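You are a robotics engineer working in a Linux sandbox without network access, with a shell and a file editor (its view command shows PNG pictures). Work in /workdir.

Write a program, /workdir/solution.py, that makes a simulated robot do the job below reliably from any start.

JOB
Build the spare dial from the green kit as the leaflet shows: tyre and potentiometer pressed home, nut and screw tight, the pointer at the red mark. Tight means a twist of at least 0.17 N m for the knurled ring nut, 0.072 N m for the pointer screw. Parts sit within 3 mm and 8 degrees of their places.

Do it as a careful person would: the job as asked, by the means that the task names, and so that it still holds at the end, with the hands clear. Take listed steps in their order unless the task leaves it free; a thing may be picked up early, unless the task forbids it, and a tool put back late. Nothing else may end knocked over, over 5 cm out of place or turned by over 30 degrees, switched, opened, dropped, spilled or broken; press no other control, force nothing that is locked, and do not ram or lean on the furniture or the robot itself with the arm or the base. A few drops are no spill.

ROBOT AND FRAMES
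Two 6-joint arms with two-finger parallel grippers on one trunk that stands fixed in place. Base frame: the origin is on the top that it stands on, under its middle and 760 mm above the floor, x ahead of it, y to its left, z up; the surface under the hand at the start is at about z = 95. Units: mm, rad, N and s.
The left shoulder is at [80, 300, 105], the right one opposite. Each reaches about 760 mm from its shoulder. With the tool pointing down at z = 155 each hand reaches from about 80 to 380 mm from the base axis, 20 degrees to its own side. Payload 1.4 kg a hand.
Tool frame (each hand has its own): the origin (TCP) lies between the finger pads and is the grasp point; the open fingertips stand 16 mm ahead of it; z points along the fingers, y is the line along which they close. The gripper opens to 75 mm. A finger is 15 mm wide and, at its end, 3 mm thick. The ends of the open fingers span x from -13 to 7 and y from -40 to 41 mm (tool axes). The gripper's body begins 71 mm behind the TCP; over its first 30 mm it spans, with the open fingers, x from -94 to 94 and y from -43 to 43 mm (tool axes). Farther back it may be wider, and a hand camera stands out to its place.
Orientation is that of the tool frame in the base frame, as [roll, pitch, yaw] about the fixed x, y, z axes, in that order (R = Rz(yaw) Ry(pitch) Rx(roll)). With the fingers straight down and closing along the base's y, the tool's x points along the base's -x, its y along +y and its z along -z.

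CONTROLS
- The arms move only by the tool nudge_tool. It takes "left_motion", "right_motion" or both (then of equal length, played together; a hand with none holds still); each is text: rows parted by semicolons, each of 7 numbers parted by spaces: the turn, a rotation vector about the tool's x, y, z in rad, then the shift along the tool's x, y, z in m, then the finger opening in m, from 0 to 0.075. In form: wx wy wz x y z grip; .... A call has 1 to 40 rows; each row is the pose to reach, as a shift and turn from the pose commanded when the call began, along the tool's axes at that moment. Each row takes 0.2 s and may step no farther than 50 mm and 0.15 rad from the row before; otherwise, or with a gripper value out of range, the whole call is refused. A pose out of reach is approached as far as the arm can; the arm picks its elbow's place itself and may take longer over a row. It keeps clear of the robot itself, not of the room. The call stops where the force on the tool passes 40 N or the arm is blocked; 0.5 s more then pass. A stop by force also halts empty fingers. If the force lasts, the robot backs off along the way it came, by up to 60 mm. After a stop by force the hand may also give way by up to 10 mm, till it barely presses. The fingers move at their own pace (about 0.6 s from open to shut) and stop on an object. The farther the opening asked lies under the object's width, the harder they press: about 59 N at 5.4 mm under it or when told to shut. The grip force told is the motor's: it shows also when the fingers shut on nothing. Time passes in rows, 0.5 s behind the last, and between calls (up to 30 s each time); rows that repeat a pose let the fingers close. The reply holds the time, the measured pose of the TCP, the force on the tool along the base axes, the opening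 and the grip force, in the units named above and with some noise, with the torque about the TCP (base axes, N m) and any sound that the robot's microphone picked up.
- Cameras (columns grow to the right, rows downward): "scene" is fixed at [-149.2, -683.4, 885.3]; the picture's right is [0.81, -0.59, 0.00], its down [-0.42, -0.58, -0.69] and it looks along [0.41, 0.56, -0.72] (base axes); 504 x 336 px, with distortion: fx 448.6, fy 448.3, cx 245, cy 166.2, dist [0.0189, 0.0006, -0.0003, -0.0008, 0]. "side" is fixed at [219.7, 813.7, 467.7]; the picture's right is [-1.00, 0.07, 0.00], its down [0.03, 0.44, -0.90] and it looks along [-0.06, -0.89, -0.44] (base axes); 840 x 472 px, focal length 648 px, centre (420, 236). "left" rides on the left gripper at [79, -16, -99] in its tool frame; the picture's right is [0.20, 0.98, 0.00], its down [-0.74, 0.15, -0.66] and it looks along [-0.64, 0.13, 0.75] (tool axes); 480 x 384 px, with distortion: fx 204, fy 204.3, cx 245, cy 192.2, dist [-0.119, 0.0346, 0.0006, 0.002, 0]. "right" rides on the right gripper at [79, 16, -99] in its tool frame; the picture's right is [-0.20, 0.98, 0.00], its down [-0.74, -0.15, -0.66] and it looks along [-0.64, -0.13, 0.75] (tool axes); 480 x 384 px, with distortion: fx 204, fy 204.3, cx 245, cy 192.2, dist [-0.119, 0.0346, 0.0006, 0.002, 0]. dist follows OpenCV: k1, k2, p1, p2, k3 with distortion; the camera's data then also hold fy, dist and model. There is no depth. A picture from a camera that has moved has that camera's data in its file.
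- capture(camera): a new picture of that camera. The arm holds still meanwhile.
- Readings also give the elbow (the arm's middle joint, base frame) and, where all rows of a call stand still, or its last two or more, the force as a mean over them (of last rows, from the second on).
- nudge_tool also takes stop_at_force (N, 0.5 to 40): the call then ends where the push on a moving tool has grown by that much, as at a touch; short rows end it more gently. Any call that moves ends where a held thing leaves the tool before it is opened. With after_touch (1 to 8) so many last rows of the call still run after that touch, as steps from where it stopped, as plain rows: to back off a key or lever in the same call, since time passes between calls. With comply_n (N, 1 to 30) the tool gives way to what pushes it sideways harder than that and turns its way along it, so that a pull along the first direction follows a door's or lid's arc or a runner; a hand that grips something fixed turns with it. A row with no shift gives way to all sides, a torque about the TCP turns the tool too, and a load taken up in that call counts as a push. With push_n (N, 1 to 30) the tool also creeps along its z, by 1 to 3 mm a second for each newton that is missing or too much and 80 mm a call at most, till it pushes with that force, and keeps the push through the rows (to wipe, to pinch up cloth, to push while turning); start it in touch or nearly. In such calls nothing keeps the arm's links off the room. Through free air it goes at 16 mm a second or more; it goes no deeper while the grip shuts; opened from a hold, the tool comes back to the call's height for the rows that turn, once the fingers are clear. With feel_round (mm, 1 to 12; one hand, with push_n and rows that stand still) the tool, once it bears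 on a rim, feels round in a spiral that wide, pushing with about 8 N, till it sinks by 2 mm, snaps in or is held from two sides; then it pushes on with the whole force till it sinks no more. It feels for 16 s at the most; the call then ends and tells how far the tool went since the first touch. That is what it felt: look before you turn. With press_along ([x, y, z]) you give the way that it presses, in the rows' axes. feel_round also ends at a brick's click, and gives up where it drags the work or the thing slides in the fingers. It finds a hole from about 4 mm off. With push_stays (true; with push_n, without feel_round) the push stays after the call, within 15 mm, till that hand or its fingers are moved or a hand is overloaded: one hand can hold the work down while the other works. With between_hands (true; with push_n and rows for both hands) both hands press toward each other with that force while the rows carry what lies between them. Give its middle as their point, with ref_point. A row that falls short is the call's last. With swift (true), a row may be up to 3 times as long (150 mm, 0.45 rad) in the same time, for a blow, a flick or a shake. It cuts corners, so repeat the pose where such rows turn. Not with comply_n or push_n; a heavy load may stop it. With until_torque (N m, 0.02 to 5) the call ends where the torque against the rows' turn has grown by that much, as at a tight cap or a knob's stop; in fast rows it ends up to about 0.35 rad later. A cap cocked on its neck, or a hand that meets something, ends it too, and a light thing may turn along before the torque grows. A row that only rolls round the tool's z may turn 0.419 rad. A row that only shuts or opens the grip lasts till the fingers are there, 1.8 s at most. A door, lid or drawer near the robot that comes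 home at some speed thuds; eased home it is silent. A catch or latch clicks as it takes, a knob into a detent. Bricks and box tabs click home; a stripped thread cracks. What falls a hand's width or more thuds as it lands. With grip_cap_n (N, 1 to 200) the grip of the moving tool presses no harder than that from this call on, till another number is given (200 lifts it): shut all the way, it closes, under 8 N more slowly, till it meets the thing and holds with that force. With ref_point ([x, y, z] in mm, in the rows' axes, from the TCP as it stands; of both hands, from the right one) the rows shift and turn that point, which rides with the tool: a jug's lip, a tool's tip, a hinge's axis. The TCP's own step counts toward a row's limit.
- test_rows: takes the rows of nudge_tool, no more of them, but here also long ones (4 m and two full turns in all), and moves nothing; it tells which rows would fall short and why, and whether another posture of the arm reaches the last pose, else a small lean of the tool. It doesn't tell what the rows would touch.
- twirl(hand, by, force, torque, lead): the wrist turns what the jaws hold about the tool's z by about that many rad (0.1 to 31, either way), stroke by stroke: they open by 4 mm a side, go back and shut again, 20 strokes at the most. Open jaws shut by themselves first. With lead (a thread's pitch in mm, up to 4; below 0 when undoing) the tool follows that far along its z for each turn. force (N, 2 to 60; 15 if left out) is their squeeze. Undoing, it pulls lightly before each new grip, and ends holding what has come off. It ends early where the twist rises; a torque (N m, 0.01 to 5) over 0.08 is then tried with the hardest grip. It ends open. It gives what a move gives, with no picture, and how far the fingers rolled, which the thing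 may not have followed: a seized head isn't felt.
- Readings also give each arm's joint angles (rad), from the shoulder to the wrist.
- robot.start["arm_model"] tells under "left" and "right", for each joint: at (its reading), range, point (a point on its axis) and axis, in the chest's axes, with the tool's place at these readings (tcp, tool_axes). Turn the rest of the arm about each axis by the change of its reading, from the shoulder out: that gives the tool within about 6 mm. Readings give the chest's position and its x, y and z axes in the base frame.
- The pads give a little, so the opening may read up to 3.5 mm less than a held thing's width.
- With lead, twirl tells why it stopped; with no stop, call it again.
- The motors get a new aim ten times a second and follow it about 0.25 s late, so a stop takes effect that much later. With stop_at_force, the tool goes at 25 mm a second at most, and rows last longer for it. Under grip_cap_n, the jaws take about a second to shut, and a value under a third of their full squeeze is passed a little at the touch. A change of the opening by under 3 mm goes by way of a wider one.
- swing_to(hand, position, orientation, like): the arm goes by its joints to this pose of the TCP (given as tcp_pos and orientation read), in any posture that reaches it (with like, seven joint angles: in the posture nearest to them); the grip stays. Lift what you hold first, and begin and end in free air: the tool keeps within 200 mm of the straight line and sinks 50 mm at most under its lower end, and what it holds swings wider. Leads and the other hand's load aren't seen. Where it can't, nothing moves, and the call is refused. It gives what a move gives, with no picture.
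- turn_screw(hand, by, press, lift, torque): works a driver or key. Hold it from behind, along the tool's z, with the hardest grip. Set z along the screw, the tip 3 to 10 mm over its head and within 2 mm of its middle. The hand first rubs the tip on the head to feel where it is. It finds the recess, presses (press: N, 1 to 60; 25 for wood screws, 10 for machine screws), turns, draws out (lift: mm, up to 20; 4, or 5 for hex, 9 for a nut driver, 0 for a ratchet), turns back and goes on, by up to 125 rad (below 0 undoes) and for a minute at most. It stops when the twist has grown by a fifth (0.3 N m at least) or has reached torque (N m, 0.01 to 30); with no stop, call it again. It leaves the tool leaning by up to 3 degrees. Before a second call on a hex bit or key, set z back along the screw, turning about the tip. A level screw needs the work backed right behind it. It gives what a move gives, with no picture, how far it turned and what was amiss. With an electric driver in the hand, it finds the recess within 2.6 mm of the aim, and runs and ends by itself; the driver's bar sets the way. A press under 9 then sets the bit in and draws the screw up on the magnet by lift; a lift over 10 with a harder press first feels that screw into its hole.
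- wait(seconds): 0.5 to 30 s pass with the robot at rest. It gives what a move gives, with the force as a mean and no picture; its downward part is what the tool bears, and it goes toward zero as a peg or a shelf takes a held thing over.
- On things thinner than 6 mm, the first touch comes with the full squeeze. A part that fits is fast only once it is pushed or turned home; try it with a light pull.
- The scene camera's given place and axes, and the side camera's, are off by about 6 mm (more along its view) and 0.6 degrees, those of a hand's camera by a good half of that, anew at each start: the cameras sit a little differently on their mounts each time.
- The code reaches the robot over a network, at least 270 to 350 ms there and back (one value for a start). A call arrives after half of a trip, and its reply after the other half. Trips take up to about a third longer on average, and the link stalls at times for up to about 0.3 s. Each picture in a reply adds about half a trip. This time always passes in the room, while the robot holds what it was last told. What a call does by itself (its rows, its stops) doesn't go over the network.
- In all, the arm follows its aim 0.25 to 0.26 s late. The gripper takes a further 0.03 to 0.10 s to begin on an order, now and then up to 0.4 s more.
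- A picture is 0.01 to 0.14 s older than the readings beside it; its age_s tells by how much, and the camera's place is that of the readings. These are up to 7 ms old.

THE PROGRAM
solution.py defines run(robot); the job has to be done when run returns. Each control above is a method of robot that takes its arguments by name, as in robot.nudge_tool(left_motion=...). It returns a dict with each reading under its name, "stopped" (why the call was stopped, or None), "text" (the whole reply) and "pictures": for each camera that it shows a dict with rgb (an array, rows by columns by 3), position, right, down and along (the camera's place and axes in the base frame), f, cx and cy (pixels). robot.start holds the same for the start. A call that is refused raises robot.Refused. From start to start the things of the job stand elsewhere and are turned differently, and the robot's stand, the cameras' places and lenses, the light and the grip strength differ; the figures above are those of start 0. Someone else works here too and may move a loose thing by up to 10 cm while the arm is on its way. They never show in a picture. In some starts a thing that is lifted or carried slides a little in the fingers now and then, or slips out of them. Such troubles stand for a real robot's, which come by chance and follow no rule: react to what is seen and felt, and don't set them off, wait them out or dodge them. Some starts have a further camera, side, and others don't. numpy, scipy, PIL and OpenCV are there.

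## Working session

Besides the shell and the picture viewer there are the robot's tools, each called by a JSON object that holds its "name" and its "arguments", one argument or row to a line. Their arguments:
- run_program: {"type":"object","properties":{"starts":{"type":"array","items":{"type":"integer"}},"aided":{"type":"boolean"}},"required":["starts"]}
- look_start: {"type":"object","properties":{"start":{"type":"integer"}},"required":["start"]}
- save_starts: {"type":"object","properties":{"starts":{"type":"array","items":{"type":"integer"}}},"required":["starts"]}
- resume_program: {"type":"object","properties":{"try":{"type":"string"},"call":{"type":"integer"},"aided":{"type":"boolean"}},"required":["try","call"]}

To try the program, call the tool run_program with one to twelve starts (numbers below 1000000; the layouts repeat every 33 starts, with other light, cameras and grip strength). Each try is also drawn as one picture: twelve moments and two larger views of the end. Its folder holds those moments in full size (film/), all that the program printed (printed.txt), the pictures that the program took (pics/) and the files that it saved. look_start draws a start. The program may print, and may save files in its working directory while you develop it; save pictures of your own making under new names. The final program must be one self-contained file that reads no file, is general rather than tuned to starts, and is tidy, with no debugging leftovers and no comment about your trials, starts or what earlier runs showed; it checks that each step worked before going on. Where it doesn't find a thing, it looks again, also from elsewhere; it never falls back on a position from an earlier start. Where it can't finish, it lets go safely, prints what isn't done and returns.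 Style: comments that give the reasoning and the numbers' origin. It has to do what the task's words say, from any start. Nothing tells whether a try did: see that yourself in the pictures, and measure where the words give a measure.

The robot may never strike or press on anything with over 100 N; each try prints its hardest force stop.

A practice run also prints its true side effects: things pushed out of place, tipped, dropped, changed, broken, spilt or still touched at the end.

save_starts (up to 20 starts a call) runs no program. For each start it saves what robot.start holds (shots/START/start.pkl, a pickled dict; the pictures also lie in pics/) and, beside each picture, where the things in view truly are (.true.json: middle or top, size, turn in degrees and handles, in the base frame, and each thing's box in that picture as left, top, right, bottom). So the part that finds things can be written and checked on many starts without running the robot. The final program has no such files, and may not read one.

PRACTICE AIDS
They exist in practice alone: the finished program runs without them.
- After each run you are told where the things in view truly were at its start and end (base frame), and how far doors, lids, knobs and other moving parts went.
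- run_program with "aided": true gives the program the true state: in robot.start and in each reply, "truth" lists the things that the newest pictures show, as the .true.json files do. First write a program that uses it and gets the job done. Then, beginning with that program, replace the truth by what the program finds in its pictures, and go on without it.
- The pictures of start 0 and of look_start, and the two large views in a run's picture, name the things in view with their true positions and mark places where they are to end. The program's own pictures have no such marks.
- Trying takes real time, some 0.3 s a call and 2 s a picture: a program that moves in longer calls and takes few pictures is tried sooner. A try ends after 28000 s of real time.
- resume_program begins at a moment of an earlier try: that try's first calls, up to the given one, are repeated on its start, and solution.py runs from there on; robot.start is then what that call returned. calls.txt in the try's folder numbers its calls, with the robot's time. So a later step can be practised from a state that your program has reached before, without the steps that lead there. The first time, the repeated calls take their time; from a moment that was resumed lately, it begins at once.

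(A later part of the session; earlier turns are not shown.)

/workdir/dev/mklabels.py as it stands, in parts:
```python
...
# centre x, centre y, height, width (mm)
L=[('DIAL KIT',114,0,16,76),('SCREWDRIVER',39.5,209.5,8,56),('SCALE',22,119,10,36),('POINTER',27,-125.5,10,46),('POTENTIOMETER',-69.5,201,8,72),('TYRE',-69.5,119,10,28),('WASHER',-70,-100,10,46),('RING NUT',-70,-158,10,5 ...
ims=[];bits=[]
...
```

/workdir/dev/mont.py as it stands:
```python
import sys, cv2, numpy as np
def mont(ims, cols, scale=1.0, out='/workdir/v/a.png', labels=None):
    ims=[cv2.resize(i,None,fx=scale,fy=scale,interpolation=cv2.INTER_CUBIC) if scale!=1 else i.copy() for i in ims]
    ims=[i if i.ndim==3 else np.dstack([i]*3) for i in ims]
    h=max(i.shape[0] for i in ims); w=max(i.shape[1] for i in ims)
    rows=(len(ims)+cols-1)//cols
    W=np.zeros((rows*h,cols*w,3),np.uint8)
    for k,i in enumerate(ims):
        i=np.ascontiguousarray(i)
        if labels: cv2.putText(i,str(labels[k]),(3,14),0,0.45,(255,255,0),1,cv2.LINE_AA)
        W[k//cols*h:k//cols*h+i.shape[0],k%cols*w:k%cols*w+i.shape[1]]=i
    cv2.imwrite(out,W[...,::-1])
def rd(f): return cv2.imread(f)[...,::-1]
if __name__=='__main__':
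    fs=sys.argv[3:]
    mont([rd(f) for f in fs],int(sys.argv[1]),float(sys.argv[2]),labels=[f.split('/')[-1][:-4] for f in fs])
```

View /workdir/v/a.png

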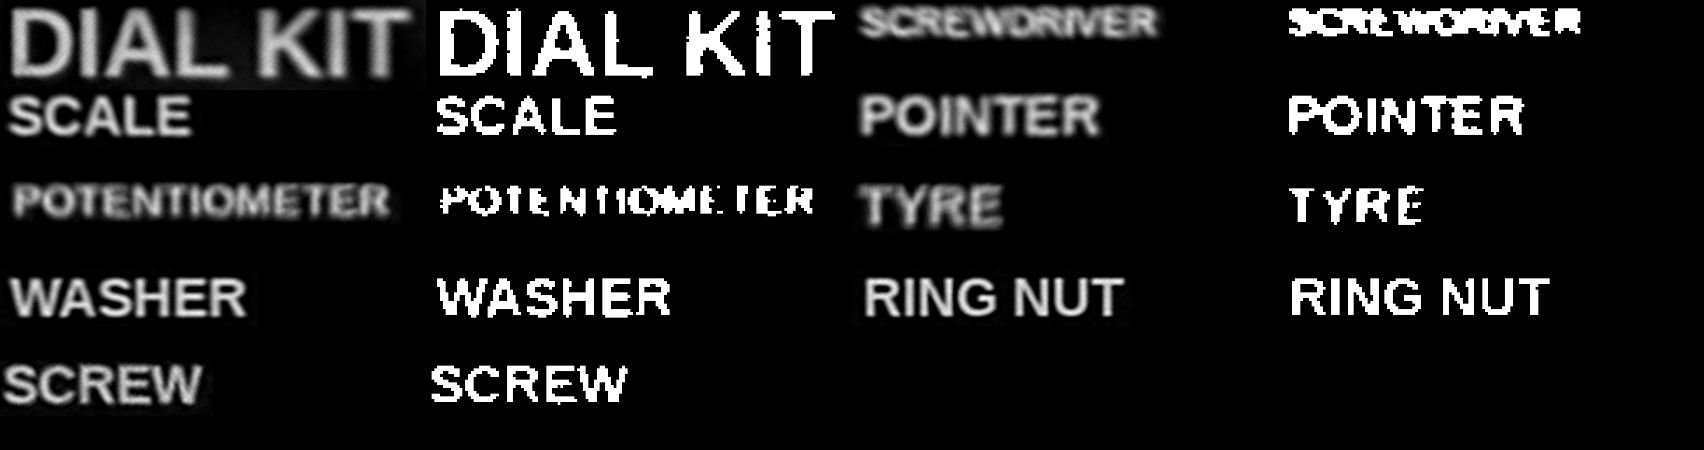

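```bash
mkdir -p /workdir/src && cd /workdir/src && cat > a_core.py <<'EOF'
import cv2
import numpy as np
from scipy.spatial.transform import Rotation

DEG = np.pi / 180
EX, EY, EZ = np.eye(3)


class Trouble(Exception):
    """A step that cannot be finished as things stand."""


# ---------------------------------------------------------------------------- geometry

def pose(p=(0, 0, 0), R=None):
    T = np.eye(4)
    T[:3, 3] = p
    if R is not None:
        T[:3, :3] = R
    return T


def inv(T):
    return pose(-T[:3, :3].T @ T[:3, 3], T[:3, :3].T)


def rot(v):
    return cv2.Rodrigues(np.asarray(v, float))[0]


def turn_of(R):
    return Rotation.from_matrix(R).as_rotvec()


def apply(T, P):
    return np.asarray(P, float) @ T[:3, :3].T + T[:3, 3]


def moved(T, x):
    """T shifted by x[:3] and turned about its own origin by x[3:], both in the outer frame."""
    return pose(T[:3, 3] + x[:3], rot(x[3:6]) @ T[:3, :3])


def shifted(T, d):
    return pose(T[:3, 3] + d, T[:3, :3])


def between(A, B):
    """The x for which moved(A, x) is B."""
    return np.r_[B[:3, 3] - A[:3, 3], turn_of(B[:3, :3] @ A[:3, :3].T)]


def upright(p, yaw=0.0):
    return pose(p, rot(EZ * yaw))


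def pointing_down(p, yaw=0.0, pitch=0.0):
    """A tool pose. Its camera looks toward the heading yaw; pitch tips the fingers that way."""
    return pose(p, rot(EZ * yaw) @ rot(-EY * pitch) @ np.diag([-1.0, 1, -1]))


def yaw_of(T):
    return np.arctan2(T[1, 0] - T[0, 1], T[0, 0] + T[1, 1])


def heading_of(tool):
    return np.arctan2(-tool[0, 1], tool[1, 1])


def tilt_of(T):
    return np.arccos(np.clip(T[2, 2], -1, 1))


def wrap(a, period=2 * np.pi):
    return (a + period / 2) % period - period / 2


def norm(v):
    return np.linalg.norm(v, axis=-1)


def spread(shift, turn):
    """A pose's covariance from its deviations in mm and in degrees."""
    return np.diag(np.r_[np.ones(3) * shift, np.ones(3) * turn * DEG] ** 2)


# ---------------------------------------------------------------------------- pictures

class View:
    """A picture with its lens. T is the camera's pose, at first as the robot tells it."""

    def __init__(self, picture):
        self.rgb = np.ascontiguousarray(picture['rgb'])
        self.img = cv2.GaussianBlur(self.rgb.astype(np.float32), (0, 0), 0.5)
        self.size = np.array(self.rgb.shape[1::-1])
        axes = np.array([picture['right'], picture['down'], picture['along']], float).T
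        self.T = pose(picture['position'], Rotation.from_matrix(axes).as_matrix())
        self.f = np.array([picture['f'], picture.get('fy', picture['f'])], float)
        self.centre = np.array([picture['cx'], picture['cy']]) - 0.5
        self.dist = np.array(picture.get('dist', np.zeros(5)), float)
        self.hidden = np.zeros(self.rgb.shape[:2], np.uint8)   # pixels that show the gripper

    def project(self, P, T=None):
        T = self.T if T is None else T
        X = (np.asarray(P, float) - T[:3, 3]) @ T[:3, :3]
        depth = np.maximum(X[..., 2], 0.4 * norm(X[..., :2]) + 1e-6)   # behind: far off the picture
        x, y = X[..., 0] / depth, X[..., 1] / depth
        k1, k2, p1, p2, k3 = self.dist
        r2 = x * x + y * y
        k = 1 + r2 * (k1 + r2 * (k2 + r2 * k3))
        u = x * k + 2 * p1 * x * y + p2 * (r2 + 2 * x * x)
        v = y * k + p1 * (r2 + 2 * y * y) + 2 * p2 * x * y
        return np.stack([u, v], -1) * self.f + self.centre

    def on_plane(self, uv, z):
        """Where the rays of these pixels meet the level plane at height z."""
        n = (np.asarray(uv, float) - self.centre) / self.f
        m = cv2.undistortPointsIter(n.reshape(-1, 1, 2), np.eye(3), self.dist, None, None,
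                                    (cv2.TERM_CRITERIA_COUNT, 30, 0)).reshape(n.shape)
        ray = np.concatenate([m, np.ones(m.shape[:-1] + (1,))], -1) @ self.T[:3, :3].T
        return self.T[:3, 3] + ray * (z - self.T[2, 3]) / np.minimum(ray[..., 2:], -1e-6)

    def shows(self, uv, margin=3):
        inside = ((uv >= margin) & (uv <= self.size - 1 - margin)).all(-1)
        at = np.clip(np.round(uv), 0, self.size - 1).astype(int)
        return inside & (self.hidden[at[..., 1], at[..., 0]] == 0)

    def colours(self, uv, img=None):
        img = self.img if img is None else img
        flat = np.asarray(uv, np.float32).reshape(len(uv), -1, 2)
        out = cv2.remap(img, flat[..., 0], flat[..., 1], cv2.INTER_LINEAR,
                        borderMode=cv2.BORDER_REPLICATE)
        return out.reshape(np.shape(uv)[:-1] + img.shape[2:])


def greenness(c):
    """0.15 to 0.3 on the board in any light, about 0 on everything that touches it."""
    return (c[..., 1] - c[..., 0]) / (c[..., 1] + c[..., 0] + 10)


def across(view, P, D, T=None):
    """The pixels of edge points P with tangents D, and their normals (to the right as seen)."""
    uv = view.project(P, T)
    t = view.project(P + 0.2 * D, T) - uv
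    t /= norm(t)[:, None] + 1e-9
    return uv, np.stack([-t[:, 1], t[:, 0]], 1)


def find_edges(view, uv, n, reach, test=None):
    """Each pixel's offset along n to the best step of colour within reach, and that step's strength.

    test(before, behind) may rule steps out by the colours on their two sides."""
    s = np.arange(-reach - 2, reach + 2.01, 0.25)
    side = np.array([-1.0, 0, 1])[:, None] * np.stack([-n[:, 1], n[:, 0]], 1)[:, None, None]
    profile = view.colours(uv[:, None, None] + s[:, None, None] * n[:, None, None] + side).mean(2)
    step = norm(profile[:, 11:-5] - profile[:, 5:-11])             # over 1.5 px, the lens's blur
    before, behind, s = profile[:, :-16], profile[:, 16:], s[8:-8]
    strength = step / (norm(before + behind) / 2 + 25)
    good = strength > 0.035                                        # the grain gives up to 0.03
    good[:, [0, -1]] = False
    good[:, 1:-1] &= (step[:, 1:-1] >= step[:, :-2]) & (step[:, 1:-1] > step[:, 2:])
    if test is not None:
        good &= test(before, behind)
    score = good * np.minimum(strength, 0.2) * np.exp(-0.5 * (s / (0.7 * reach)) ** 2)
    i, k = np.arange(len(uv)), np.clip(score.argmax(1), 1, len(s) - 2)
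    a, b, c = step[i, k - 1], step[i, k], step[i, k + 1]
    offset = s[k] + 0.25 * np.clip(0.5 * (a - c) / np.minimum(a - 2 * b + c, -1e-6), -1, 1)
    return offset, strength[i, k] * good[i, k]


def fit_pose(prior, cov, measure, reaches, start=None):
    """The pose that agrees best with a prior and with marks found in pictures.

    measure(T, reach) gives a function of the pose that tells each mark's error in px, and the
    marks' deviations. Returns the pose, the information from the marks alone and their errors."""
    T = prior if start is None else start
    stiffness = np.linalg.inv(cov)
    probes = np.diag([0.05, 0.05, 0.05, 5e-4, 5e-4, 5e-4])
    for reach in reaches:
        errors, sigma = measure(T, reach)
        for _ in range(4):
            e = errors(T)
            J = np.stack([(errors(moved(T, d)) - e) / d.sum() for d in probes], 1)
            weight = 1 / (1 + (e / max(0.4, reach / 5)) ** 2) / (sigma * max(1, reach / 3)) ** 2
            info = J.T @ (J * weight[:, None])
            T = moved(T, np.linalg.solve(info + stiffness,
                                         stiffness @ between(T, prior) - J.T @ (weight * e)))
    return T, info, errors(T)


def line(a, b, step=2.5, trim=1.0):
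    """Points and tangents along a straight edge, without its very ends."""
    a, b = np.array(a, float), np.array(b, float)
    length = norm(b - a)
    along = np.linspace(trim, length - trim, max(2, int((length - 2 * trim) / step) + 1))
    return a + along[:, None] * (b - a) / length, np.tile((b - a) / length, (len(along), 1))


def joined(pieces):
    return [np.concatenate(column) for column in zip(*pieces)]
EOF
cat > b_board.py <<'EOF'


# ---------------------------------------------------------------------------- the kit's board
# Everything is planned in the kit's frame: origin on the bench under the hub, x toward the
# leaflet, y to the left. The measures come from fitting edges in many hand-camera pictures.

BOARD = (-85.0, 125.0, -250.0, 250.0)    # x from, x to, y from, y to
BOARD_TOP = 12.0
NEST = (48.5, 53.5, 25.5, 8.0, 17.0)     # its four corners: outer x, outer y, length, width, top
# The printed words: text, middle x, middle y, type size (mm to the em).
WORDS = [('DIAL', 114.0, 15.5, 17.4), ('KIT', 114.0, -22.0, 17.4), ('SCALE', 22.0, 119.0, 9.6),
         ('SCREWDRIVER', 39.5, 209.5, 7.0), ('POINTER', 27.0, -125.5, 9.8),
         ('POTENTIOMETER', -69.5, 201.0, 7.7), ('TYRE', -69.5, 119.0, 9.6),
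         ('WASHER', -70.0, -100.0, 9.6), ('RING NUT', -70.0, -158.0, 9.6),
         ('SCREW', -69.5, -212.0, 9.6)]
# The print is a bold grotesque; these are its letters' widths in thousandths of an em.
LETTER_WIDTH = dict(E=667, G=778, I=278, L=611, M=833, O=778, P=667, S=667, T=611, V=667, W=944,
                    Y=667, **{' ': 278})


def word_points(text, x, y, size):
    """Points that cover the ink of a printed word, drawn with OpenCV's stroke font."""
    scale, strips = 0.03, []                       # px to a thousandth of an em
    for letter in text:
        width = LETTER_WIDTH.get(letter, 722)
        left = 5 if letter in 'ATVWY' else 45 if letter in 'CGOS' else 70
        right = 70 if letter in 'HIMNU' else 45 if letter in 'CDEGOPS' else 10
        strip = np.zeros((round(716 * scale), round(width * scale)), np.uint8)
        if letter != ' ':
            ink = cv2.putText(np.zeros((160, 160), np.uint8), letter, (25, 130), 0, 4, 255, 19)
            u, v, w, h = cv2.boundingRect(ink)
            a, b = round(left * scale), round((width - right) * scale)
            strip[:, a:b] = cv2.resize(ink[v:v + h, u:u + w], (b - a, len(strip)),
                                       interpolation=cv2.INTER_AREA)
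        strips.append(strip)
    ink = np.hstack(strips)
    at = (np.argwhere(ink > 127) + 0.5 - np.array(ink.shape) / 2) * size / 1000 / scale
    return np.c_[x - at[:, 0], y - at[:, 1], np.full(len(at), BOARD_TOP)]


WORD_POINTS = [word_points(*word) for word in WORDS]


def find_word(view, points, T, reach):
    """How far the word is, in px, from where the camera pose T shows it; None if it isn't seen."""
    uv = view.project(points, T)
    if not view.shows(uv, reach + 4).all() or np.linalg.eigvalsh(np.cov(uv.T))[0] < 0.8:
        return None
    low = np.floor(uv.min(0)).astype(int) - 3
    size = np.ceil(uv.max(0)).astype(int) + 4 - low
    fine = np.zeros(size[::-1] * 4, np.float32)
    at = ((uv - low + 0.5) * 4).astype(int)
    np.add.at(fine, (at[:, 1], at[:, 0]), 1)
    ink = cv2.resize(cv2.GaussianBlur(fine, (0, 0), 3.4), tuple(size), interpolation=cv2.INTER_AREA)
    outline = cv2.fillConvexPoly(np.zeros(size[::-1], np.uint8),
                                 cv2.convexHull(np.round(uv - low).astype(np.int32)), 1)
    outline = cv2.dilate(outline, np.ones((5, 5), np.uint8))
    (u0, v0), (u1, v1) = low - reach, low + size + reach
    if min(u0, v0) < 0 or u1 > view.size[0] or v1 > view.size[1]:
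        return None
    window = np.log(view.img[v0:v1, u0:u1, 0] + 20)    # red parts white from green best
    match = np.nan_to_num(cv2.matchTemplate(window, ink, cv2.TM_CCOEFF_NORMED, mask=outline),
                          posinf=0, neginf=0)
    v, u = np.unravel_index(match.argmax(), match.shape)
    if match[v, u] < 0.65 or min(u, v) == 0 or max(u, v) == 2 * reach:
        return None
    m = match[v - 1:v + 2, u - 1:u + 2].astype(float)
    mixed = (m[0, 0] + m[2, 2] - m[0, 2] - m[2, 0]) / 4
    curve = np.array([[m[1, 0] - 2 * m[1, 1] + m[1, 2], mixed],
                      [mixed, m[0, 1] - 2 * m[1, 1] + m[2, 1]]]) - 1e-4 * np.eye(2)
    peak = -np.linalg.solve(curve, np.array([m[1, 2] - m[1, 0], m[2, 1] - m[0, 1]]) / 2)
    return np.array([u, v]) - reach + np.clip(peak, -1, 1)


def board_edges(eye):
    """Where the green ends, seen from eye: the board's rim and the nest. Green lies on the left."""
    x0, x1, y0, y1 = BOARD
    corners = [(x, y, BOARD_TOP) for x, y in ((x0, y0), (x1, y0), (x1, y1), (x0, y1))]
    pieces = [line(a, b, 6, 3) for a, b in zip(corners, corners[1:] + corners[:1])]
    X, Y, length, width, top = NEST
    for sx, sy in ((1, 1), (1, -1), (-1, 1), (-1, -1)):
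        path = np.array([(X - length, Y - width), (X - length, Y), (X, Y), (X, Y - length),
                         (X - width, Y - length)])[::sx * sy] * (sx, sy)
        for a, b in zip(path, path[1:]):
            faces_eye = (a[1] - b[1]) * (eye[0] - a[0]) + (b[0] - a[0]) * (eye[1] - a[1]) > 0
            z = BOARD_TOP if faces_eye else top
            pieces.append(line((*a, z), (*b, z), 2.2, 2.5))
    return joined(pieces)


def board_marks(view, T, reach):
    """The board's edges and words as found in the picture: point, pixel, normal and deviation."""
    P, D = board_edges(T[:3, 3])
    uv, n = across(view, P, D, T)
    seen = view.shows(uv)
    marks = [(np.zeros((0, 3)), np.zeros((0, 2)), np.zeros((0, 2)), np.zeros(0))]
    if seen.any():
        P, uv, n = P[seen], uv[seen], n[seen]
        offset, strength = find_edges(view, uv, n, reach,
                                      lambda a, b: greenness(a) - greenness(b) > 0.06)
        # Edges are found to 0.15 px, but neighbours err alike, so each counts for less.
        marks.append([a[strength > 0] for a in
                      (P, uv + offset[:, None] * n, n, np.full(len(P), 0.7))])
    for points in WORD_POINTS:
        offset = find_word(view, points, T, int(reach) + 1)
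        if offset is not None:
            middle = np.tile(points.mean(0), (2, 1))
            marks.append((middle, view.project(middle, T) + offset, np.eye(2), np.full(2, 0.2)))
    return joined(marks)


def fit_board(view, T, cov, reaches):
    """The camera's pose in the kit's frame, its information, and how many marks agree with it."""
    def measure(T, reach):
        P, uv, n, sigma = board_marks(view, T, reach)
        return lambda T: ((view.project(P, T) - uv) * n).sum(1), sigma

    T, info, errors = fit_pose(T, cov, measure, reaches)
    return T, info, int((np.abs(errors) < 0.7).sum())


def find_board(views):
    """The kit's frame in the base frame, from the green that the fixed cameras show, or None."""
    cell = 3.0
    xs, ys = np.arange(-150, 800, cell), np.arange(-900, 900, cell)
    grid = np.stack(np.broadcast_arrays(xs[:, None], ys, BOARD_TOP), -1)
    evidence = np.zeros(grid.shape[:2], np.float32)
    for view in views:
        uv = view.project(grid)
        c, seen = view.colours(uv), view.shows(uv)
        if seen.any():
            c = c / np.median(c[seen], 0) * 100         # most of the bench is grey
            green = (greenness(c) > 0.1) & (c[..., 1] > c[..., 2])
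            evidence += seen * np.where(green, 1, -0.25)    # an arm may hide the green
    best = (0, None)
    r = np.arange(-100, 101) * cell
    for yaw in np.arange(-60, 61, 2) * DEG:
        x = r[:, None] * np.cos(yaw) + r * np.sin(yaw)
        y = r * np.cos(yaw) - r[:, None] * np.sin(yaw)
        outside = np.max([BOARD[0] - x, x - BOARD[1], BOARD[2] - y, y - BOARD[3]], 0)
        nest = (np.abs(x) < NEST[0] - 8) & (np.abs(y) < NEST[1] - 8)
        shape = np.where(nest, -2, np.where(outside < 0, 1, -2.0 * (outside < 25)))
        score = cv2.filter2D(evidence, -1, shape.astype(np.float32), borderType=cv2.BORDER_CONSTANT)
        i, j = np.unravel_index(score.argmax(), score.shape)
        if score[i, j] > max(best[0], 1000):            # a tenth of the board, seen once
            best = (score[i, j], upright((xs[i], ys[j], 0), yaw))
    return best[1]
EOF
cd ../dev && cat > dv.py <<'EOF'
import pickle, glob, json, sys, time, os
for f in sorted(glob.glob('/workdir/src/[a-y]_*.py')): exec(compile(open(f).read(),f,'exec'))
from mont import *
np.set_printoptions(precision=2, suppress=True, linewidth=170)
def draw(view, uvs, scale=3, box=None, gamma=0.7, r=10):
    x0,y0,x1,y1 = box if box is not None else (0,0,*view.size)
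    x0,y0=max(0,int(x0)),max(0,int(y0)); x1,y1=max(int(x1),x0+5),max(int(y1),y0+5)
    im = cv2.resize((255*(view.rgb[y0:y1,x0:x1]/255.)**gamma).astype(np.uint8),None,fx=scale,fy=scale,interpolation=cv2.INTER_CUBIC)
    for uv,col in zip(uvs,[(255,0,0),(0,255,255),(255,255,0),(255,0,255)]):
        for p in np.reshape(uv,(-1,2)):
            q=((p-[x0,y0]+.5)*scale-.5)
            if 0<=q[0]<im.shape[1] and 0<=q[1]<im.shape[0]: cv2.circle(im,(int(round(q[0]*16)),int(round(q[1]*16))),r,col,-1,cv2.LINE_AA,4)
    return im
def start(s): return pickle.load(open(f'/workdir/shots/{s}/start.pkl','rb'))
def truth(s):
    T={}
    for f in glob.glob(f'/workdir/shots/{s%33}/pics/*.true.json'):
        for t in json.load(open(f))['things']: T[t['name']]=t
    return T
def kit_y(s): return truth(s)['scale disc']['centre'][1]-118
EOF
cat > t.py <<'EOF'
exec(open('dv.py').read())
for s in range(33):
    d=start(s); t0=time.time()
    V=[View(d['pictures'][c]) for c in ('scene','side')]
    K=find_board(V); K1=find_board(V[:1])
    out=[]
    for v in V:
        T0=inv(K1)@v.T
        T,info,n=fit_board(v,T0,spread(10,1),[12,8,5,3,2]); Kf=v.T@inv(T)
        out+=[n,np.round(Kf[:3,3]-[265,kit_y(s),0])]
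    print(s,K[:2,3]-[265,kit_y(s)],round(yaw_of(K)/DEG),K1[:2,3]-[265,kit_y(s)],round(yaw_of(K1)/DEG),*out,round(time.time()-t0,1))
EOF
python3 t.py
```

```text
0 [-7. -8.] 0 [-4. 43.] -2 226 [-14.  10.  27.] 163 [-7. 57.  5.] 1.2
1 [ -1. -11.] 0 [ -1. -14.] 0 217 [  1. -16.  -1.] 201 [-3.  4.  1.] 1.1
2 [ 5. 16.] -2 [ 5. 16.] 0 282 [ -0.  16. -10.] 205 [ -0. -14.  -0.] 1.1
3 [-1. -8.] 0 [ -1. -11.] 0 243 [-4. -8.  6.] 195 [ 9. 10.  1.] 1.1
4 [20. -2.] -2 [20. -5.] -2 302 [14. -7. 16.] 111 [ 21. -23. -21.] 1.2
5 [ 5. 19.] -2 [11. 22.] 0 246 [ 4.  9. 16.] 298 [-4. -3.  6.] 1.2
6 [2. 4.] 0 [ 8. -8.] 0 142 [ 7. -8. -4.] 243 [3. 7. 0.] 1.2
7 [-1. 16.] 2 [-4. 25.] 0 204 [-4. 16.  5.] 203 [1. 5. 4.] 1.1
8 [2. 4.] 0 [14. 19.] 0 241 [10.  7. 11.] 302 [  2. -10.  -3.] 1.2
9 [-4. 10.] 0 [-7.  1.] 0 249 [-1.  5. -9.] 279 [ -1.  -1. -11.] 1.2
10 [-13.   7.] -4 [-19.   4.] 0 220 [-13.   2.  -6.] 182 [-6. 14. -3.] 1.2
11 [-1.  4.] 0 [5. 4.] 0 243 [-3.  8. 10.] 310 [-1.  1. -2.] 1.2
12 [-1.  7.] 0 [-1.  1.] 0 202 [ 6.  6. -7.] 165 [-1.  7. -3.] 1.1
13 [5. 4.] 0 [ 5. -8.] 0 206 [10. -0. -5.] 233 [ 5.  7. -1.] 1.1
14 [-1.  4.] 0 [-1.  4.] 0 258 [ 6.  7. -7.] 295 [-1.  4. -0.] 1.1
15 [-10.  10.] 2 [-13.  -2.] 0 218 [-17. -10.   5.] 243 [ 2. 16.  1.] 1.1
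16 [-7. -2.] 0 [-7. -2.] 0 244 [  1.   7. -12.] 319 [-3. -5. -3.] 1.2
17 [-4. -5.] 0 [ 5. -5.] 0 260 [ 12.   3. -13.] 275 [-6. -3. -1.] 1.1
18 [-10.   7.] 0 [-13.  10.] 0 286 [-11.   9.   2.] 178 [-1. -9. -2.] 1.2
19 [2. 4.] 0 [5. 4.] 0 274 [ 6.  6. -1.] 325 [ 2.  3. -1.] 1.2
20 [-1. 13.] -2 [ 8. 28.] 0 218 [-4. -0. 25.] 184 [-0. -2. -4.] 1.1
21 [2. 4.] 0 [2. 4.] 0 179 [-6. -7. 11.] 259 [2. 1. 0.] 1.1
22 [-1.  1.] 0 [  5. -11.] 0 251 [  3. -14.  -1.] 201 [ 1. -5. -6.] 1.2
23 [-7.  8.] 0 [-4.  8.] 0 211 [-1.  8. -3.] 184 [-5.  2.  1.] 1.1
24 [-10.  -1.] -2 [-25.  -1.] 2 195 [-17.   5.  -7.] 303 [-3. -6. -1.] 1.2
25 [-7. 10.] 0 [-7.  7.] 0 292 [-10.   5.   0.] 197 [ -6.   8. -10.] 1.1
26 [  5. -11.] 0 [  2. -11.] 0 292 [  0. -13.  -1.] 193 [ 2. -0.  3.] 1.2
27 [-4. -5.] 0 [-4. -5.] 0 248 [-2. -8. -0.] 198 [-5.  7. -1.] 1.1
28 [-13.   5.] 2 [-16.   2.] 0 229 [-23.  -9.  12.] 198 [-6.  7.  3.] 1.3
29 [-13.  10.] 0 [-13.   4.] 0 253 [-7.  6. -3.] 171 [-1.  4. -6.] 1.3
30 [20.  7.] 0 [20. 10.] 0 233 [ 6. -7. 26.] 244 [-6.  5.  2.] 1.2
31 [-19.  -8.] 2 [-22.  -8.] 0 178 [-11.   6. -16.] 259 [-6. -2. -5.] 1.3
32 [  8. -17.] 4 [-4. -5.] 0 213 [-3. -6. -5.] 253 [-2.  3. 18.] 1.2
```

```bash
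cd /workdir/src && cat > c_arm.py <<'EOF'


# ---------------------------------------------------------------------------- the arms

JOINTS = [0, 1, 3, 4, 5, 6]     # the readings list a seventh joint, which does not move
OPEN = 75.0


class Chain:
    """An arm's kinematics in the base frame, as the robot tells them."""

    def __init__(self, start, side):
        model = start['arm_model'][side]
        chest = pose(start['chest position'], np.array(start['chest axes']).T)
        self.zero = np.array(model['at'])[JOINTS]
        self.limits = np.array(model['range'])[JOINTS]
        self.points = apply(chest, np.array(model['point'])[JOINTS])
        axes = np.array(model['axis'])[JOINTS] @ chest[:3, :3].T
        self.axes = axes / norm(axes)[:, None]
        axes = Rotation.from_matrix(np.array(model['tool_axes']).T).as_matrix()
        self.tool = chest @ pose(model['tcp'], axes)

    def forward(self, q):
        """The tool's pose, and a point on each joint's axis and that axis."""
        R, p, points, axes = np.eye(3), np.zeros(3), np.empty((6, 3)), np.empty((6, 3))
        for i, angle in enumerate(q - self.zero):
            points[i], axes[i] = R @ self.points[i] + p, R @ self.axes[i]
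            R = R @ rot(self.axes[i] * angle)
            p = points[i] - R @ self.points[i]
        return pose(p, R) @ self.tool, points, axes

    def inverse(self, T, q):
        """The joint angles for the tool pose T that lie next to q, or None."""
        q = np.array(q, float)
        scale = np.array([1, 1, 1, 200, 200, 200.0])     # weighs a rad like the wrist's length
        for _ in range(25):
            at, points, axes = self.forward(q)
            error = between(at, T) * scale
            if norm(error) < 0.02:
                return q
            J = np.hstack([np.cross(axes, at[:3, 3] - points), axes]).T * scale[:, None]
            step = np.linalg.solve(J.T @ J + 4 * np.eye(6), J.T @ error)
            q += step * min(1, 0.5 / np.abs(step).max())
        return None

    def leeway(self, q):
        return np.minimum(q - self.limits[:, 0], self.limits[:, 1] - q).min()


class Hand:
    """One arm. It learns from every picture of the board where its tool truly is.

    A Kalman filter holds what parts the readings from the truth: the kit's place as this arm
    meets it, each joint's offset, the sag of the three joints that carry weight, the camera's
    seat, and a remainder (play in the joints) that fades as the arm moves on."""

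    BASE, OFFSET, SAG, SEAT, REST = (slice(0, 6), slice(6, 12), slice(12, 15), slice(15, 21),
                                     slice(21, 27))
    REST_SPREAD = spread(1.0, 0.2)

    def __init__(self, robot, side, kit):
        self.robot, self.side = robot, side
        self.chain = Chain(robot.start, side)
        self.base = inv(kit)
        self.state = np.zeros(27)
        self.cov = np.diag(np.r_[[25, 25, 10], np.array([0.4, 0.4, 3]) * DEG,
                                 np.array([1.5, 2, 2, 3, 2.5, 2]) * DEG,
                                 np.array([0.5, 0.5, 1]) * DEG,
                                 [2, 2, 2], np.full(3, 0.25 * DEG), np.ones(6)] ** 2)
        self.cov[self.REST, self.REST] = self.REST_SPREAD
        self.q = None
        self.note(robot.start)
        self.aim = self.read
        self.opening = self.width
        self.lens = inv(self.read) @ View(robot.start['pictures'][side]).T

    # -- where the hand is

    def note(self, reply):
        """Takes in a reply's readings."""
        get = lambda name: reply[f'{self.side}_{name}']
        self.reply, self.width, self.force = reply, get('width'), np.array(get('force'))
        self.read = pose(get('tcp_pos'), Rotation.from_euler('xyz', get('orientation')).as_matrix())
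        coarse = np.array(get('joint angles'))[JOINTS]
        q = self.chain.inverse(self.read, coarse)
        q = coarse if q is None else q
        if self.q is not None:
            kept = np.exp(-np.abs(q - self.q).sum() / 0.8)
            self.state[self.REST] *= kept
            self.cov[self.REST] *= kept
            self.cov[:, self.REST] *= kept
            self.cov[self.REST, self.REST] += (1 - kept ** 2) * self.REST_SPREAD
        self.q = q

    def true_pose(self, q, state=None):
        """The tool's pose in the kit's frame when the joints read q."""
        x = self.state if state is None else state
        T, points, axes = self.chain.forward(q)
        # The weight's lever about the shoulder, elbow and wrist, less its usual size.
        lever = np.cross(T[:3, 3] - 90 * T[:3, 2] - 40 * T[:3, 0] - points[1:4], -EZ)
        load = ((lever * axes[1:4]).sum(1) - (300, 250, 0)) / 150
        q = q + x[self.OFFSET] + np.r_[0, x[self.SAG] * load, 0, 0]
        T = moved(np.eye(4), x[self.BASE]) @ self.base @ self.chain.forward(q)[0]
        return moved(T, x[self.REST])

    def camera_seat(self, state=None):
        return moved(self.lens, (self.state if state is None else state)[self.SEAT])

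    @property
    def tool(self):
        return self.true_pose(self.q)

    def reading_for(self, T, q=None):
        """The joint readings at which the tool truly has the pose T, or None."""
        q = self.q if q is None else q
        for _ in range(5):
            error = inv(self.true_pose(q)) @ T
            if norm(error[:3, 3]) < 0.05 and norm(turn_of(error[:3, :3])) < 3e-4:
                break
            q = self.chain.inverse(self.chain.forward(q)[0] @ error, q)
            if q is None:
                break
        return q

    def expect(self, model):
        """A pose that model(state) gives, its slopes by the state, and its covariance."""
        T = model(self.state)
        slopes = np.stack([between(T, model(self.state + d)) for d in np.eye(27) * 1e-4], 1) * 1e4
        return T, slopes, slopes @ self.cov @ slopes.T

    def learn(self, model, found, info):
        """Updates the state with a pose that was fitted under the prior from expect(model)."""
        T, slopes, cov = self.expect(model)
        gain = self.cov @ slopes.T @ np.linalg.inv(cov)
        for _ in range(3):
            self.state = self.state + gain @ between(model(self.state), found)
        left = np.linalg.inv(np.linalg.inv(cov) + info)
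        self.cov = self.cov - gain @ (cov - left) @ gain.T
        self.cov = (self.cov + self.cov.T) / 2

    def camera(self, state):
        return self.true_pose(self.q, state) @ self.camera_seat(state)

    def locate(self, view):
        """Finds the camera's pose from the board in its picture; tells whether that worked."""
        T, _, cov = self.expect(self.camera)
        found, count = None, 0
        if np.trace(cov[:3, :3]) < 8 ** 2:
            found, info, count = fit_board(view, T, cov, (6, 3, 2))
        if count < 60:
            # Far from sure: begin also where the green as a whole puts the board.
            view.T = T
            kit = find_board([view], 150)
            for start in [T] + ([] if kit is None else [inv(kit) @ T]):
                wide = fit_board(view, T, cov, (22, 15, 10, 6, 3, 2), start)
                if wide[2] > count + 10:
                    found, info, count = wide
        error = np.zeros(6) if found is None else between(T, found)
        view.located = count >= 40 and error @ np.linalg.solve(cov, error) < 100
        if view.located:
            self.learn(self.camera, found, info)
        view.T, view.tool = self.camera(self.state), self.tool
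        return view.located

    def look(self):
        view = View(self.robot.capture(camera=self.side)['pictures'][self.side])
        self.locate(view)
        return view

    # -- moving

    def send(self, aims, openings=None, **options):
        """Plays poses given in the readings' terms, a row each. Tells whether the call was stopped."""
        openings = [self.opening] * len(aims) if openings is None else openings
        rows = []
        for T, opening in zip(aims, openings):
            step = inv(self.aim) @ T
            numbers = np.r_[turn_of(step[:3, :3]), step[:3, 3] / 1000, np.clip(opening, 0, OPEN) / 1000]
            rows.append(' '.join(f'{v:.6f}' for v in numbers))
        reply = self.robot.nudge_tool(**{f'{self.side}_motion': '; '.join(rows)}, **options)
        self.note(reply)
        self.aim, self.opening = aims[-1], openings[-1]
        if reply['stopped'] or 'out of reach' in reply['text'] or 'push_n' in options:
            self.aim = self.read        # the robot has changed its command to about this
        return bool(reply['stopped'])

    def rows_to(self, aim, start=None, speed=35.0):
        """Poses on the straight way to aim, at most speed mm and 0.13 rad apart."""
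        start = self.aim if start is None else start
        way = between(start, aim)
        count = int(max(norm(way[:3]) / speed, norm(way[3:]) / 0.13)) + 1
        return [moved(start, way * k / count) for k in range(1, count + 1)]

    def aim_for(self, T):
        q = self.reading_for(T)
        if q is None or self.chain.leeway(q) < 0:
            raise Trouble(f'the {self.side} hand cannot reach a place')
        return self.chain.forward(q)[0]

    def go(self, T, speed=35.0, **options):
        """Straight to the true pose T."""
        return self.send(self.rows_to(self.aim_for(T), speed=speed), **options)

    def grip(self, opening, **options):
        self.send([self.aim], [opening], **options)
EOF
python3 - <<'EOF'
import re
p='/workdir/src/b_board.py'; s=open(p).read()
s=s.replace("def fit_board(view, T, cov, reaches):","def fit_board(view, T, cov, reaches, start=None):").replace("fit_pose(T, cov, measure, reaches)","fit_pose(T, cov, measure, reaches, start)")
s=s.replace('''def find_board(views):
    """The kit's frame in the base frame, from the green that the fixed cameras show, or None."""
    cell = 3.0
    xs, ys = np.arange(-150, 800, cell), np.arange(-900, 900, cell)''','''def find_board(views, within=900):
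    """The kit's frame in the views' frame, from the green that they show, or None."""
    cell = 3.0
    xs = ys = np.arange(-within - 270, within + 270, cell)''')
open(p,'w').write(s)
EOF
cd ../dev && cat > rec.py <<'EOF'


# ---- development only: records every call
import pickle, time, traceback
np.set_printoptions(precision=2, suppress=True, linewidth=170)
class Recorder:
    def __init__(s, robot):
        s.robot, s.start, s.Refused, s.log = robot, robot.start, robot.Refused, [dict(name='start', r=robot.start)]
        s.truth = {}; s.see(robot.start)
    def see(s, r):
        t = r.get('truth')
        if t:
            for x in (t['things'] if isinstance(t, dict) else t): s.truth[x['name']] = x
    def __getattr__(s, name):
        def call(**kw):
            r = getattr(s.robot, name)(**kw)
            s.log.append(dict(name=name, kw=kw, r=r)); s.see(r)
            return r
        return call
    def mark(s, **kw): s.log[-1].update(kw)
    def save(s): pickle.dump(s.log, open('log.pkl', 'wb'))
def run(robot):
    global REC
    REC = Recorder(robot); t0 = time.time()
    try: main(REC)
    except Exception: traceback.print_exc(file=__import__('sys').stdout)
    finally:
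        REC.save(); print('real', round(time.time()-t0), 'cpu', round(time.process_time()))
EOF
cat > e3.py <<'EOF'
def main(robot):
    st = robot.start
    kit = find_board([View(st['pictures'][c]) for c in ('scene','side') if c in st['pictures']])
    L, R = Hand(robot,'left',kit), Hand(robot,'right',kit)
    ky = robot.truth['scale disc']['centre'][1]-118
    def go(h, p, yaw=0, pitch=0, look=True, tag='', opening=None):
        if opening is not None: h.opening = opening
        try: stopped = h.go(pointing_down(p, yaw*DEG, pitch*DEG))
        except Trouble: print('skip', p, yaw); return
        if stopped or 'reach' in h.reply['text']: print('!!', p, h.reply['stopped'], [l for l in h.reply['text'].split('\n') if 'reach' in l])
        if look:
            before = h.tool; v = h.look(); robot.mark(tag=tag, T=v.T, tool=v.tool, side=h.side, width=h.width)
            d = between(before, h.tool); print(tag, v.located, d[:3], d[3:]/DEG)
    def at(name): return np.array(robot.truth[name]['centre'])-[265,ky,0]
    go(L, L.tool[:3,3]+[-50,0,45], 0, 10, look=False)
    go(L, (30,100,185), -20, 15, tag='first')
    go(L, (0,40,130), -30, 0, tag='second')
    for w in (75,40,12,0):
        go(L, (-20,-60,80), -45, 0, tag='finger', opening=w)
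    go(L, (-20,60,130), -30, 0, opening=75, look=False)
    p = at('spare potentiometer')
    go(L, (p[0],p[1],150), 0, 0, tag='pot')
    for yaw in (0,-60,60):
        go(L, (p[0]+15*np.cos(yaw*DEG),p[1]+15*np.sin(yaw*DEG),p[2]+55), yaw, 0, tag='pot')
    go(L, (p[0],p[1],150), 0, 0, look=False)
    go(L, (70,212,145), 0, 0, tag='driver')
    go(L, (70,212,145), -70, 0, tag='driver')
    go(L, (0,300,150), 0, 0, look=False)
    go(R, R.tool[:3,3]+[-100,20,35], 0, 10, look=False)
    go(R, (-45,-330,175), 20, 10, look=False)
    go(R, (-45,-200,175), 40, 10, tag='first')
    for w in (75,40,12,0):
        go(R, (0,-140,80), 60, 0, tag='finger', opening=w)
    go(R, (-20,-200,55), 50, 0, tag='screw', opening=60)
    go(R, (-30,-212,55), 100, 0, tag='screw')
    p = at('knurled ring nut')
    go(R, (p[0],p[1],55), 50, 0, tag='nut')
    go(R, (-30,-100,55), 50, 0, tag='washer')
EOF
cat > mk.sh <<'EOF'
#!/bin/bash
# mk.sh experiment.py : a development build
cd /workdir; cat src/[a-y]_*.py dev/rec.py dev/$1 > solution.py; python3 -m py_compile solution.py; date
EOF
chmod +x mk.sh; ./mk.sh e3.py
cat > t.py <<'EOF'
exec(open('dv.py').read())
log=pickle.load(open('../runs/004_start0/log.pkl','rb'))
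class Rb: start=start(0)
kit=find_board([View(Rb.start['pictures']['scene'])])
H={h:Hand(Rb,h,kit) for h in ('left','right')}
for e in log:
    h=H[e['h']]
    if 'pic' not in e: h.note(e['r']); continue
    b=h.tool; v=View(e['pic']); t0=time.time(); ok=h.locate(v); d=between(b,h.tool)
    print(e['tag'],ok,d[:3],d[3:]/DEG,round(time.time()-t0,2))
EOF
python3 t.py
```

```text
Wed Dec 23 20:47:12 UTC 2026
a True [-4.7  48.4   0.32] [-0.38  3.59 -2.11] 0.52
a True [ 1.26  1.59 -0.95] [0.53 0.14 0.09] 0.06
a True [ 1.22 -1.93 -0.36] [-0.12 -0.21 -0.15] 0.08
a True [-0.24 -0.56 -0.7 ] [ 0.15  0.18 -0.09] 0.08
hub True [0.37 0.7  0.23] [ 0.07 -0.04  0.03] 0.07
hub True [ 1.18  1.23 -0.56] [0.09 0.11 0.25] 0.08
hub True [ 0.6   0.8  -0.37] [-0.01  0.27  0.01] 0.07
hub True [ 0.57  0.05 -0.45] [0.27 0.15 0.1 ] 0.07
hub True [-0.16 -0.86  0.  ] [ 0.   -0.06 -0.09] 0.08
washer True [-0.26 -0.67 -0.32] [ 0.03 -0.08 -0.07] 0.08
washer True [ 1.1   0.87 -0.63] [0.09 0.04 0.14] 0.08
screw True [-0.48  0.07  0.71] [-0.03 -0.09  0.06] 0.06
a True [0.56 0.61 0.15] [-0.13 -0.06 -0.08] 0.06
scale True [-0.05 -0.14  0.09] [ 0.05 -0.03 -0.09] 0.06
a True [ 0.58  0.8  -1.15] [-0.02  0.13  0.05] 0.07
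tyre True [-0.06  0.28  0.02] [ 0.01  0.01 -0.02] 0.07
tyre True [ 0.36 -0.08 -0.45] [ 0.01 -0.04  0.14] 0.08
knob True [ 0.06  0.25 -0.66] [0.   0.19 0.07] 0.08
knob True [-0.01 -0.14 -0.09] [-0.1   0.03  0.1 ] 0.08
a True [ 0.23 -0.18 -0.47] [ 0.04 -0.08 -0.01] 0.05
pot True [-0.01  0.03 -0.02] [0. 0. 0.] 0.05
pot True [-0.38 -0.98 -2.18] [-0.08 -0.03  0.05] 0.06
pot True [ 0.33 -0.16 -0.32] [-0.1  -0.2   0.04] 0.07
driver True [-0.27  1.11  0.63] [-0.11  0.04  0.13] 0.06
driver True [0.6  0.75 0.6 ] [0.09 0.03 0.12] 0.08
a True [ -9.75 -20.61   2.14] [ 1.28  3.27 -2.95] 0.43
a True [ 0.48  5.63 -9.18] [ 0.32 -0.2  -0.06] 0.08
screw True [-3.19 -1.23 -1.15] [-0.14  0.01  0.12] 0.07
screw True [-0.04 -0.37 -0.01] [-0.06 -0.03  0.01] 0.07
screw True [ 2.25 -2.04 -0.88] [ 0.01 -0.08 -0.27] 0.07
nut True [-0.43  0.08  0.85] [-0.17 -0.03  0.23] 0.07
nut True [-0.46  0.02 -0.6 ] [-0.19  0.1   0.04] 0.66
hub True [2.52 4.22 2.15] [ 0.08 -0.38 -0.09] 0.07
hub True [-0.14  0.52 -1.4 ] [ 0.24 -0.1  -0.16] 0.07
```

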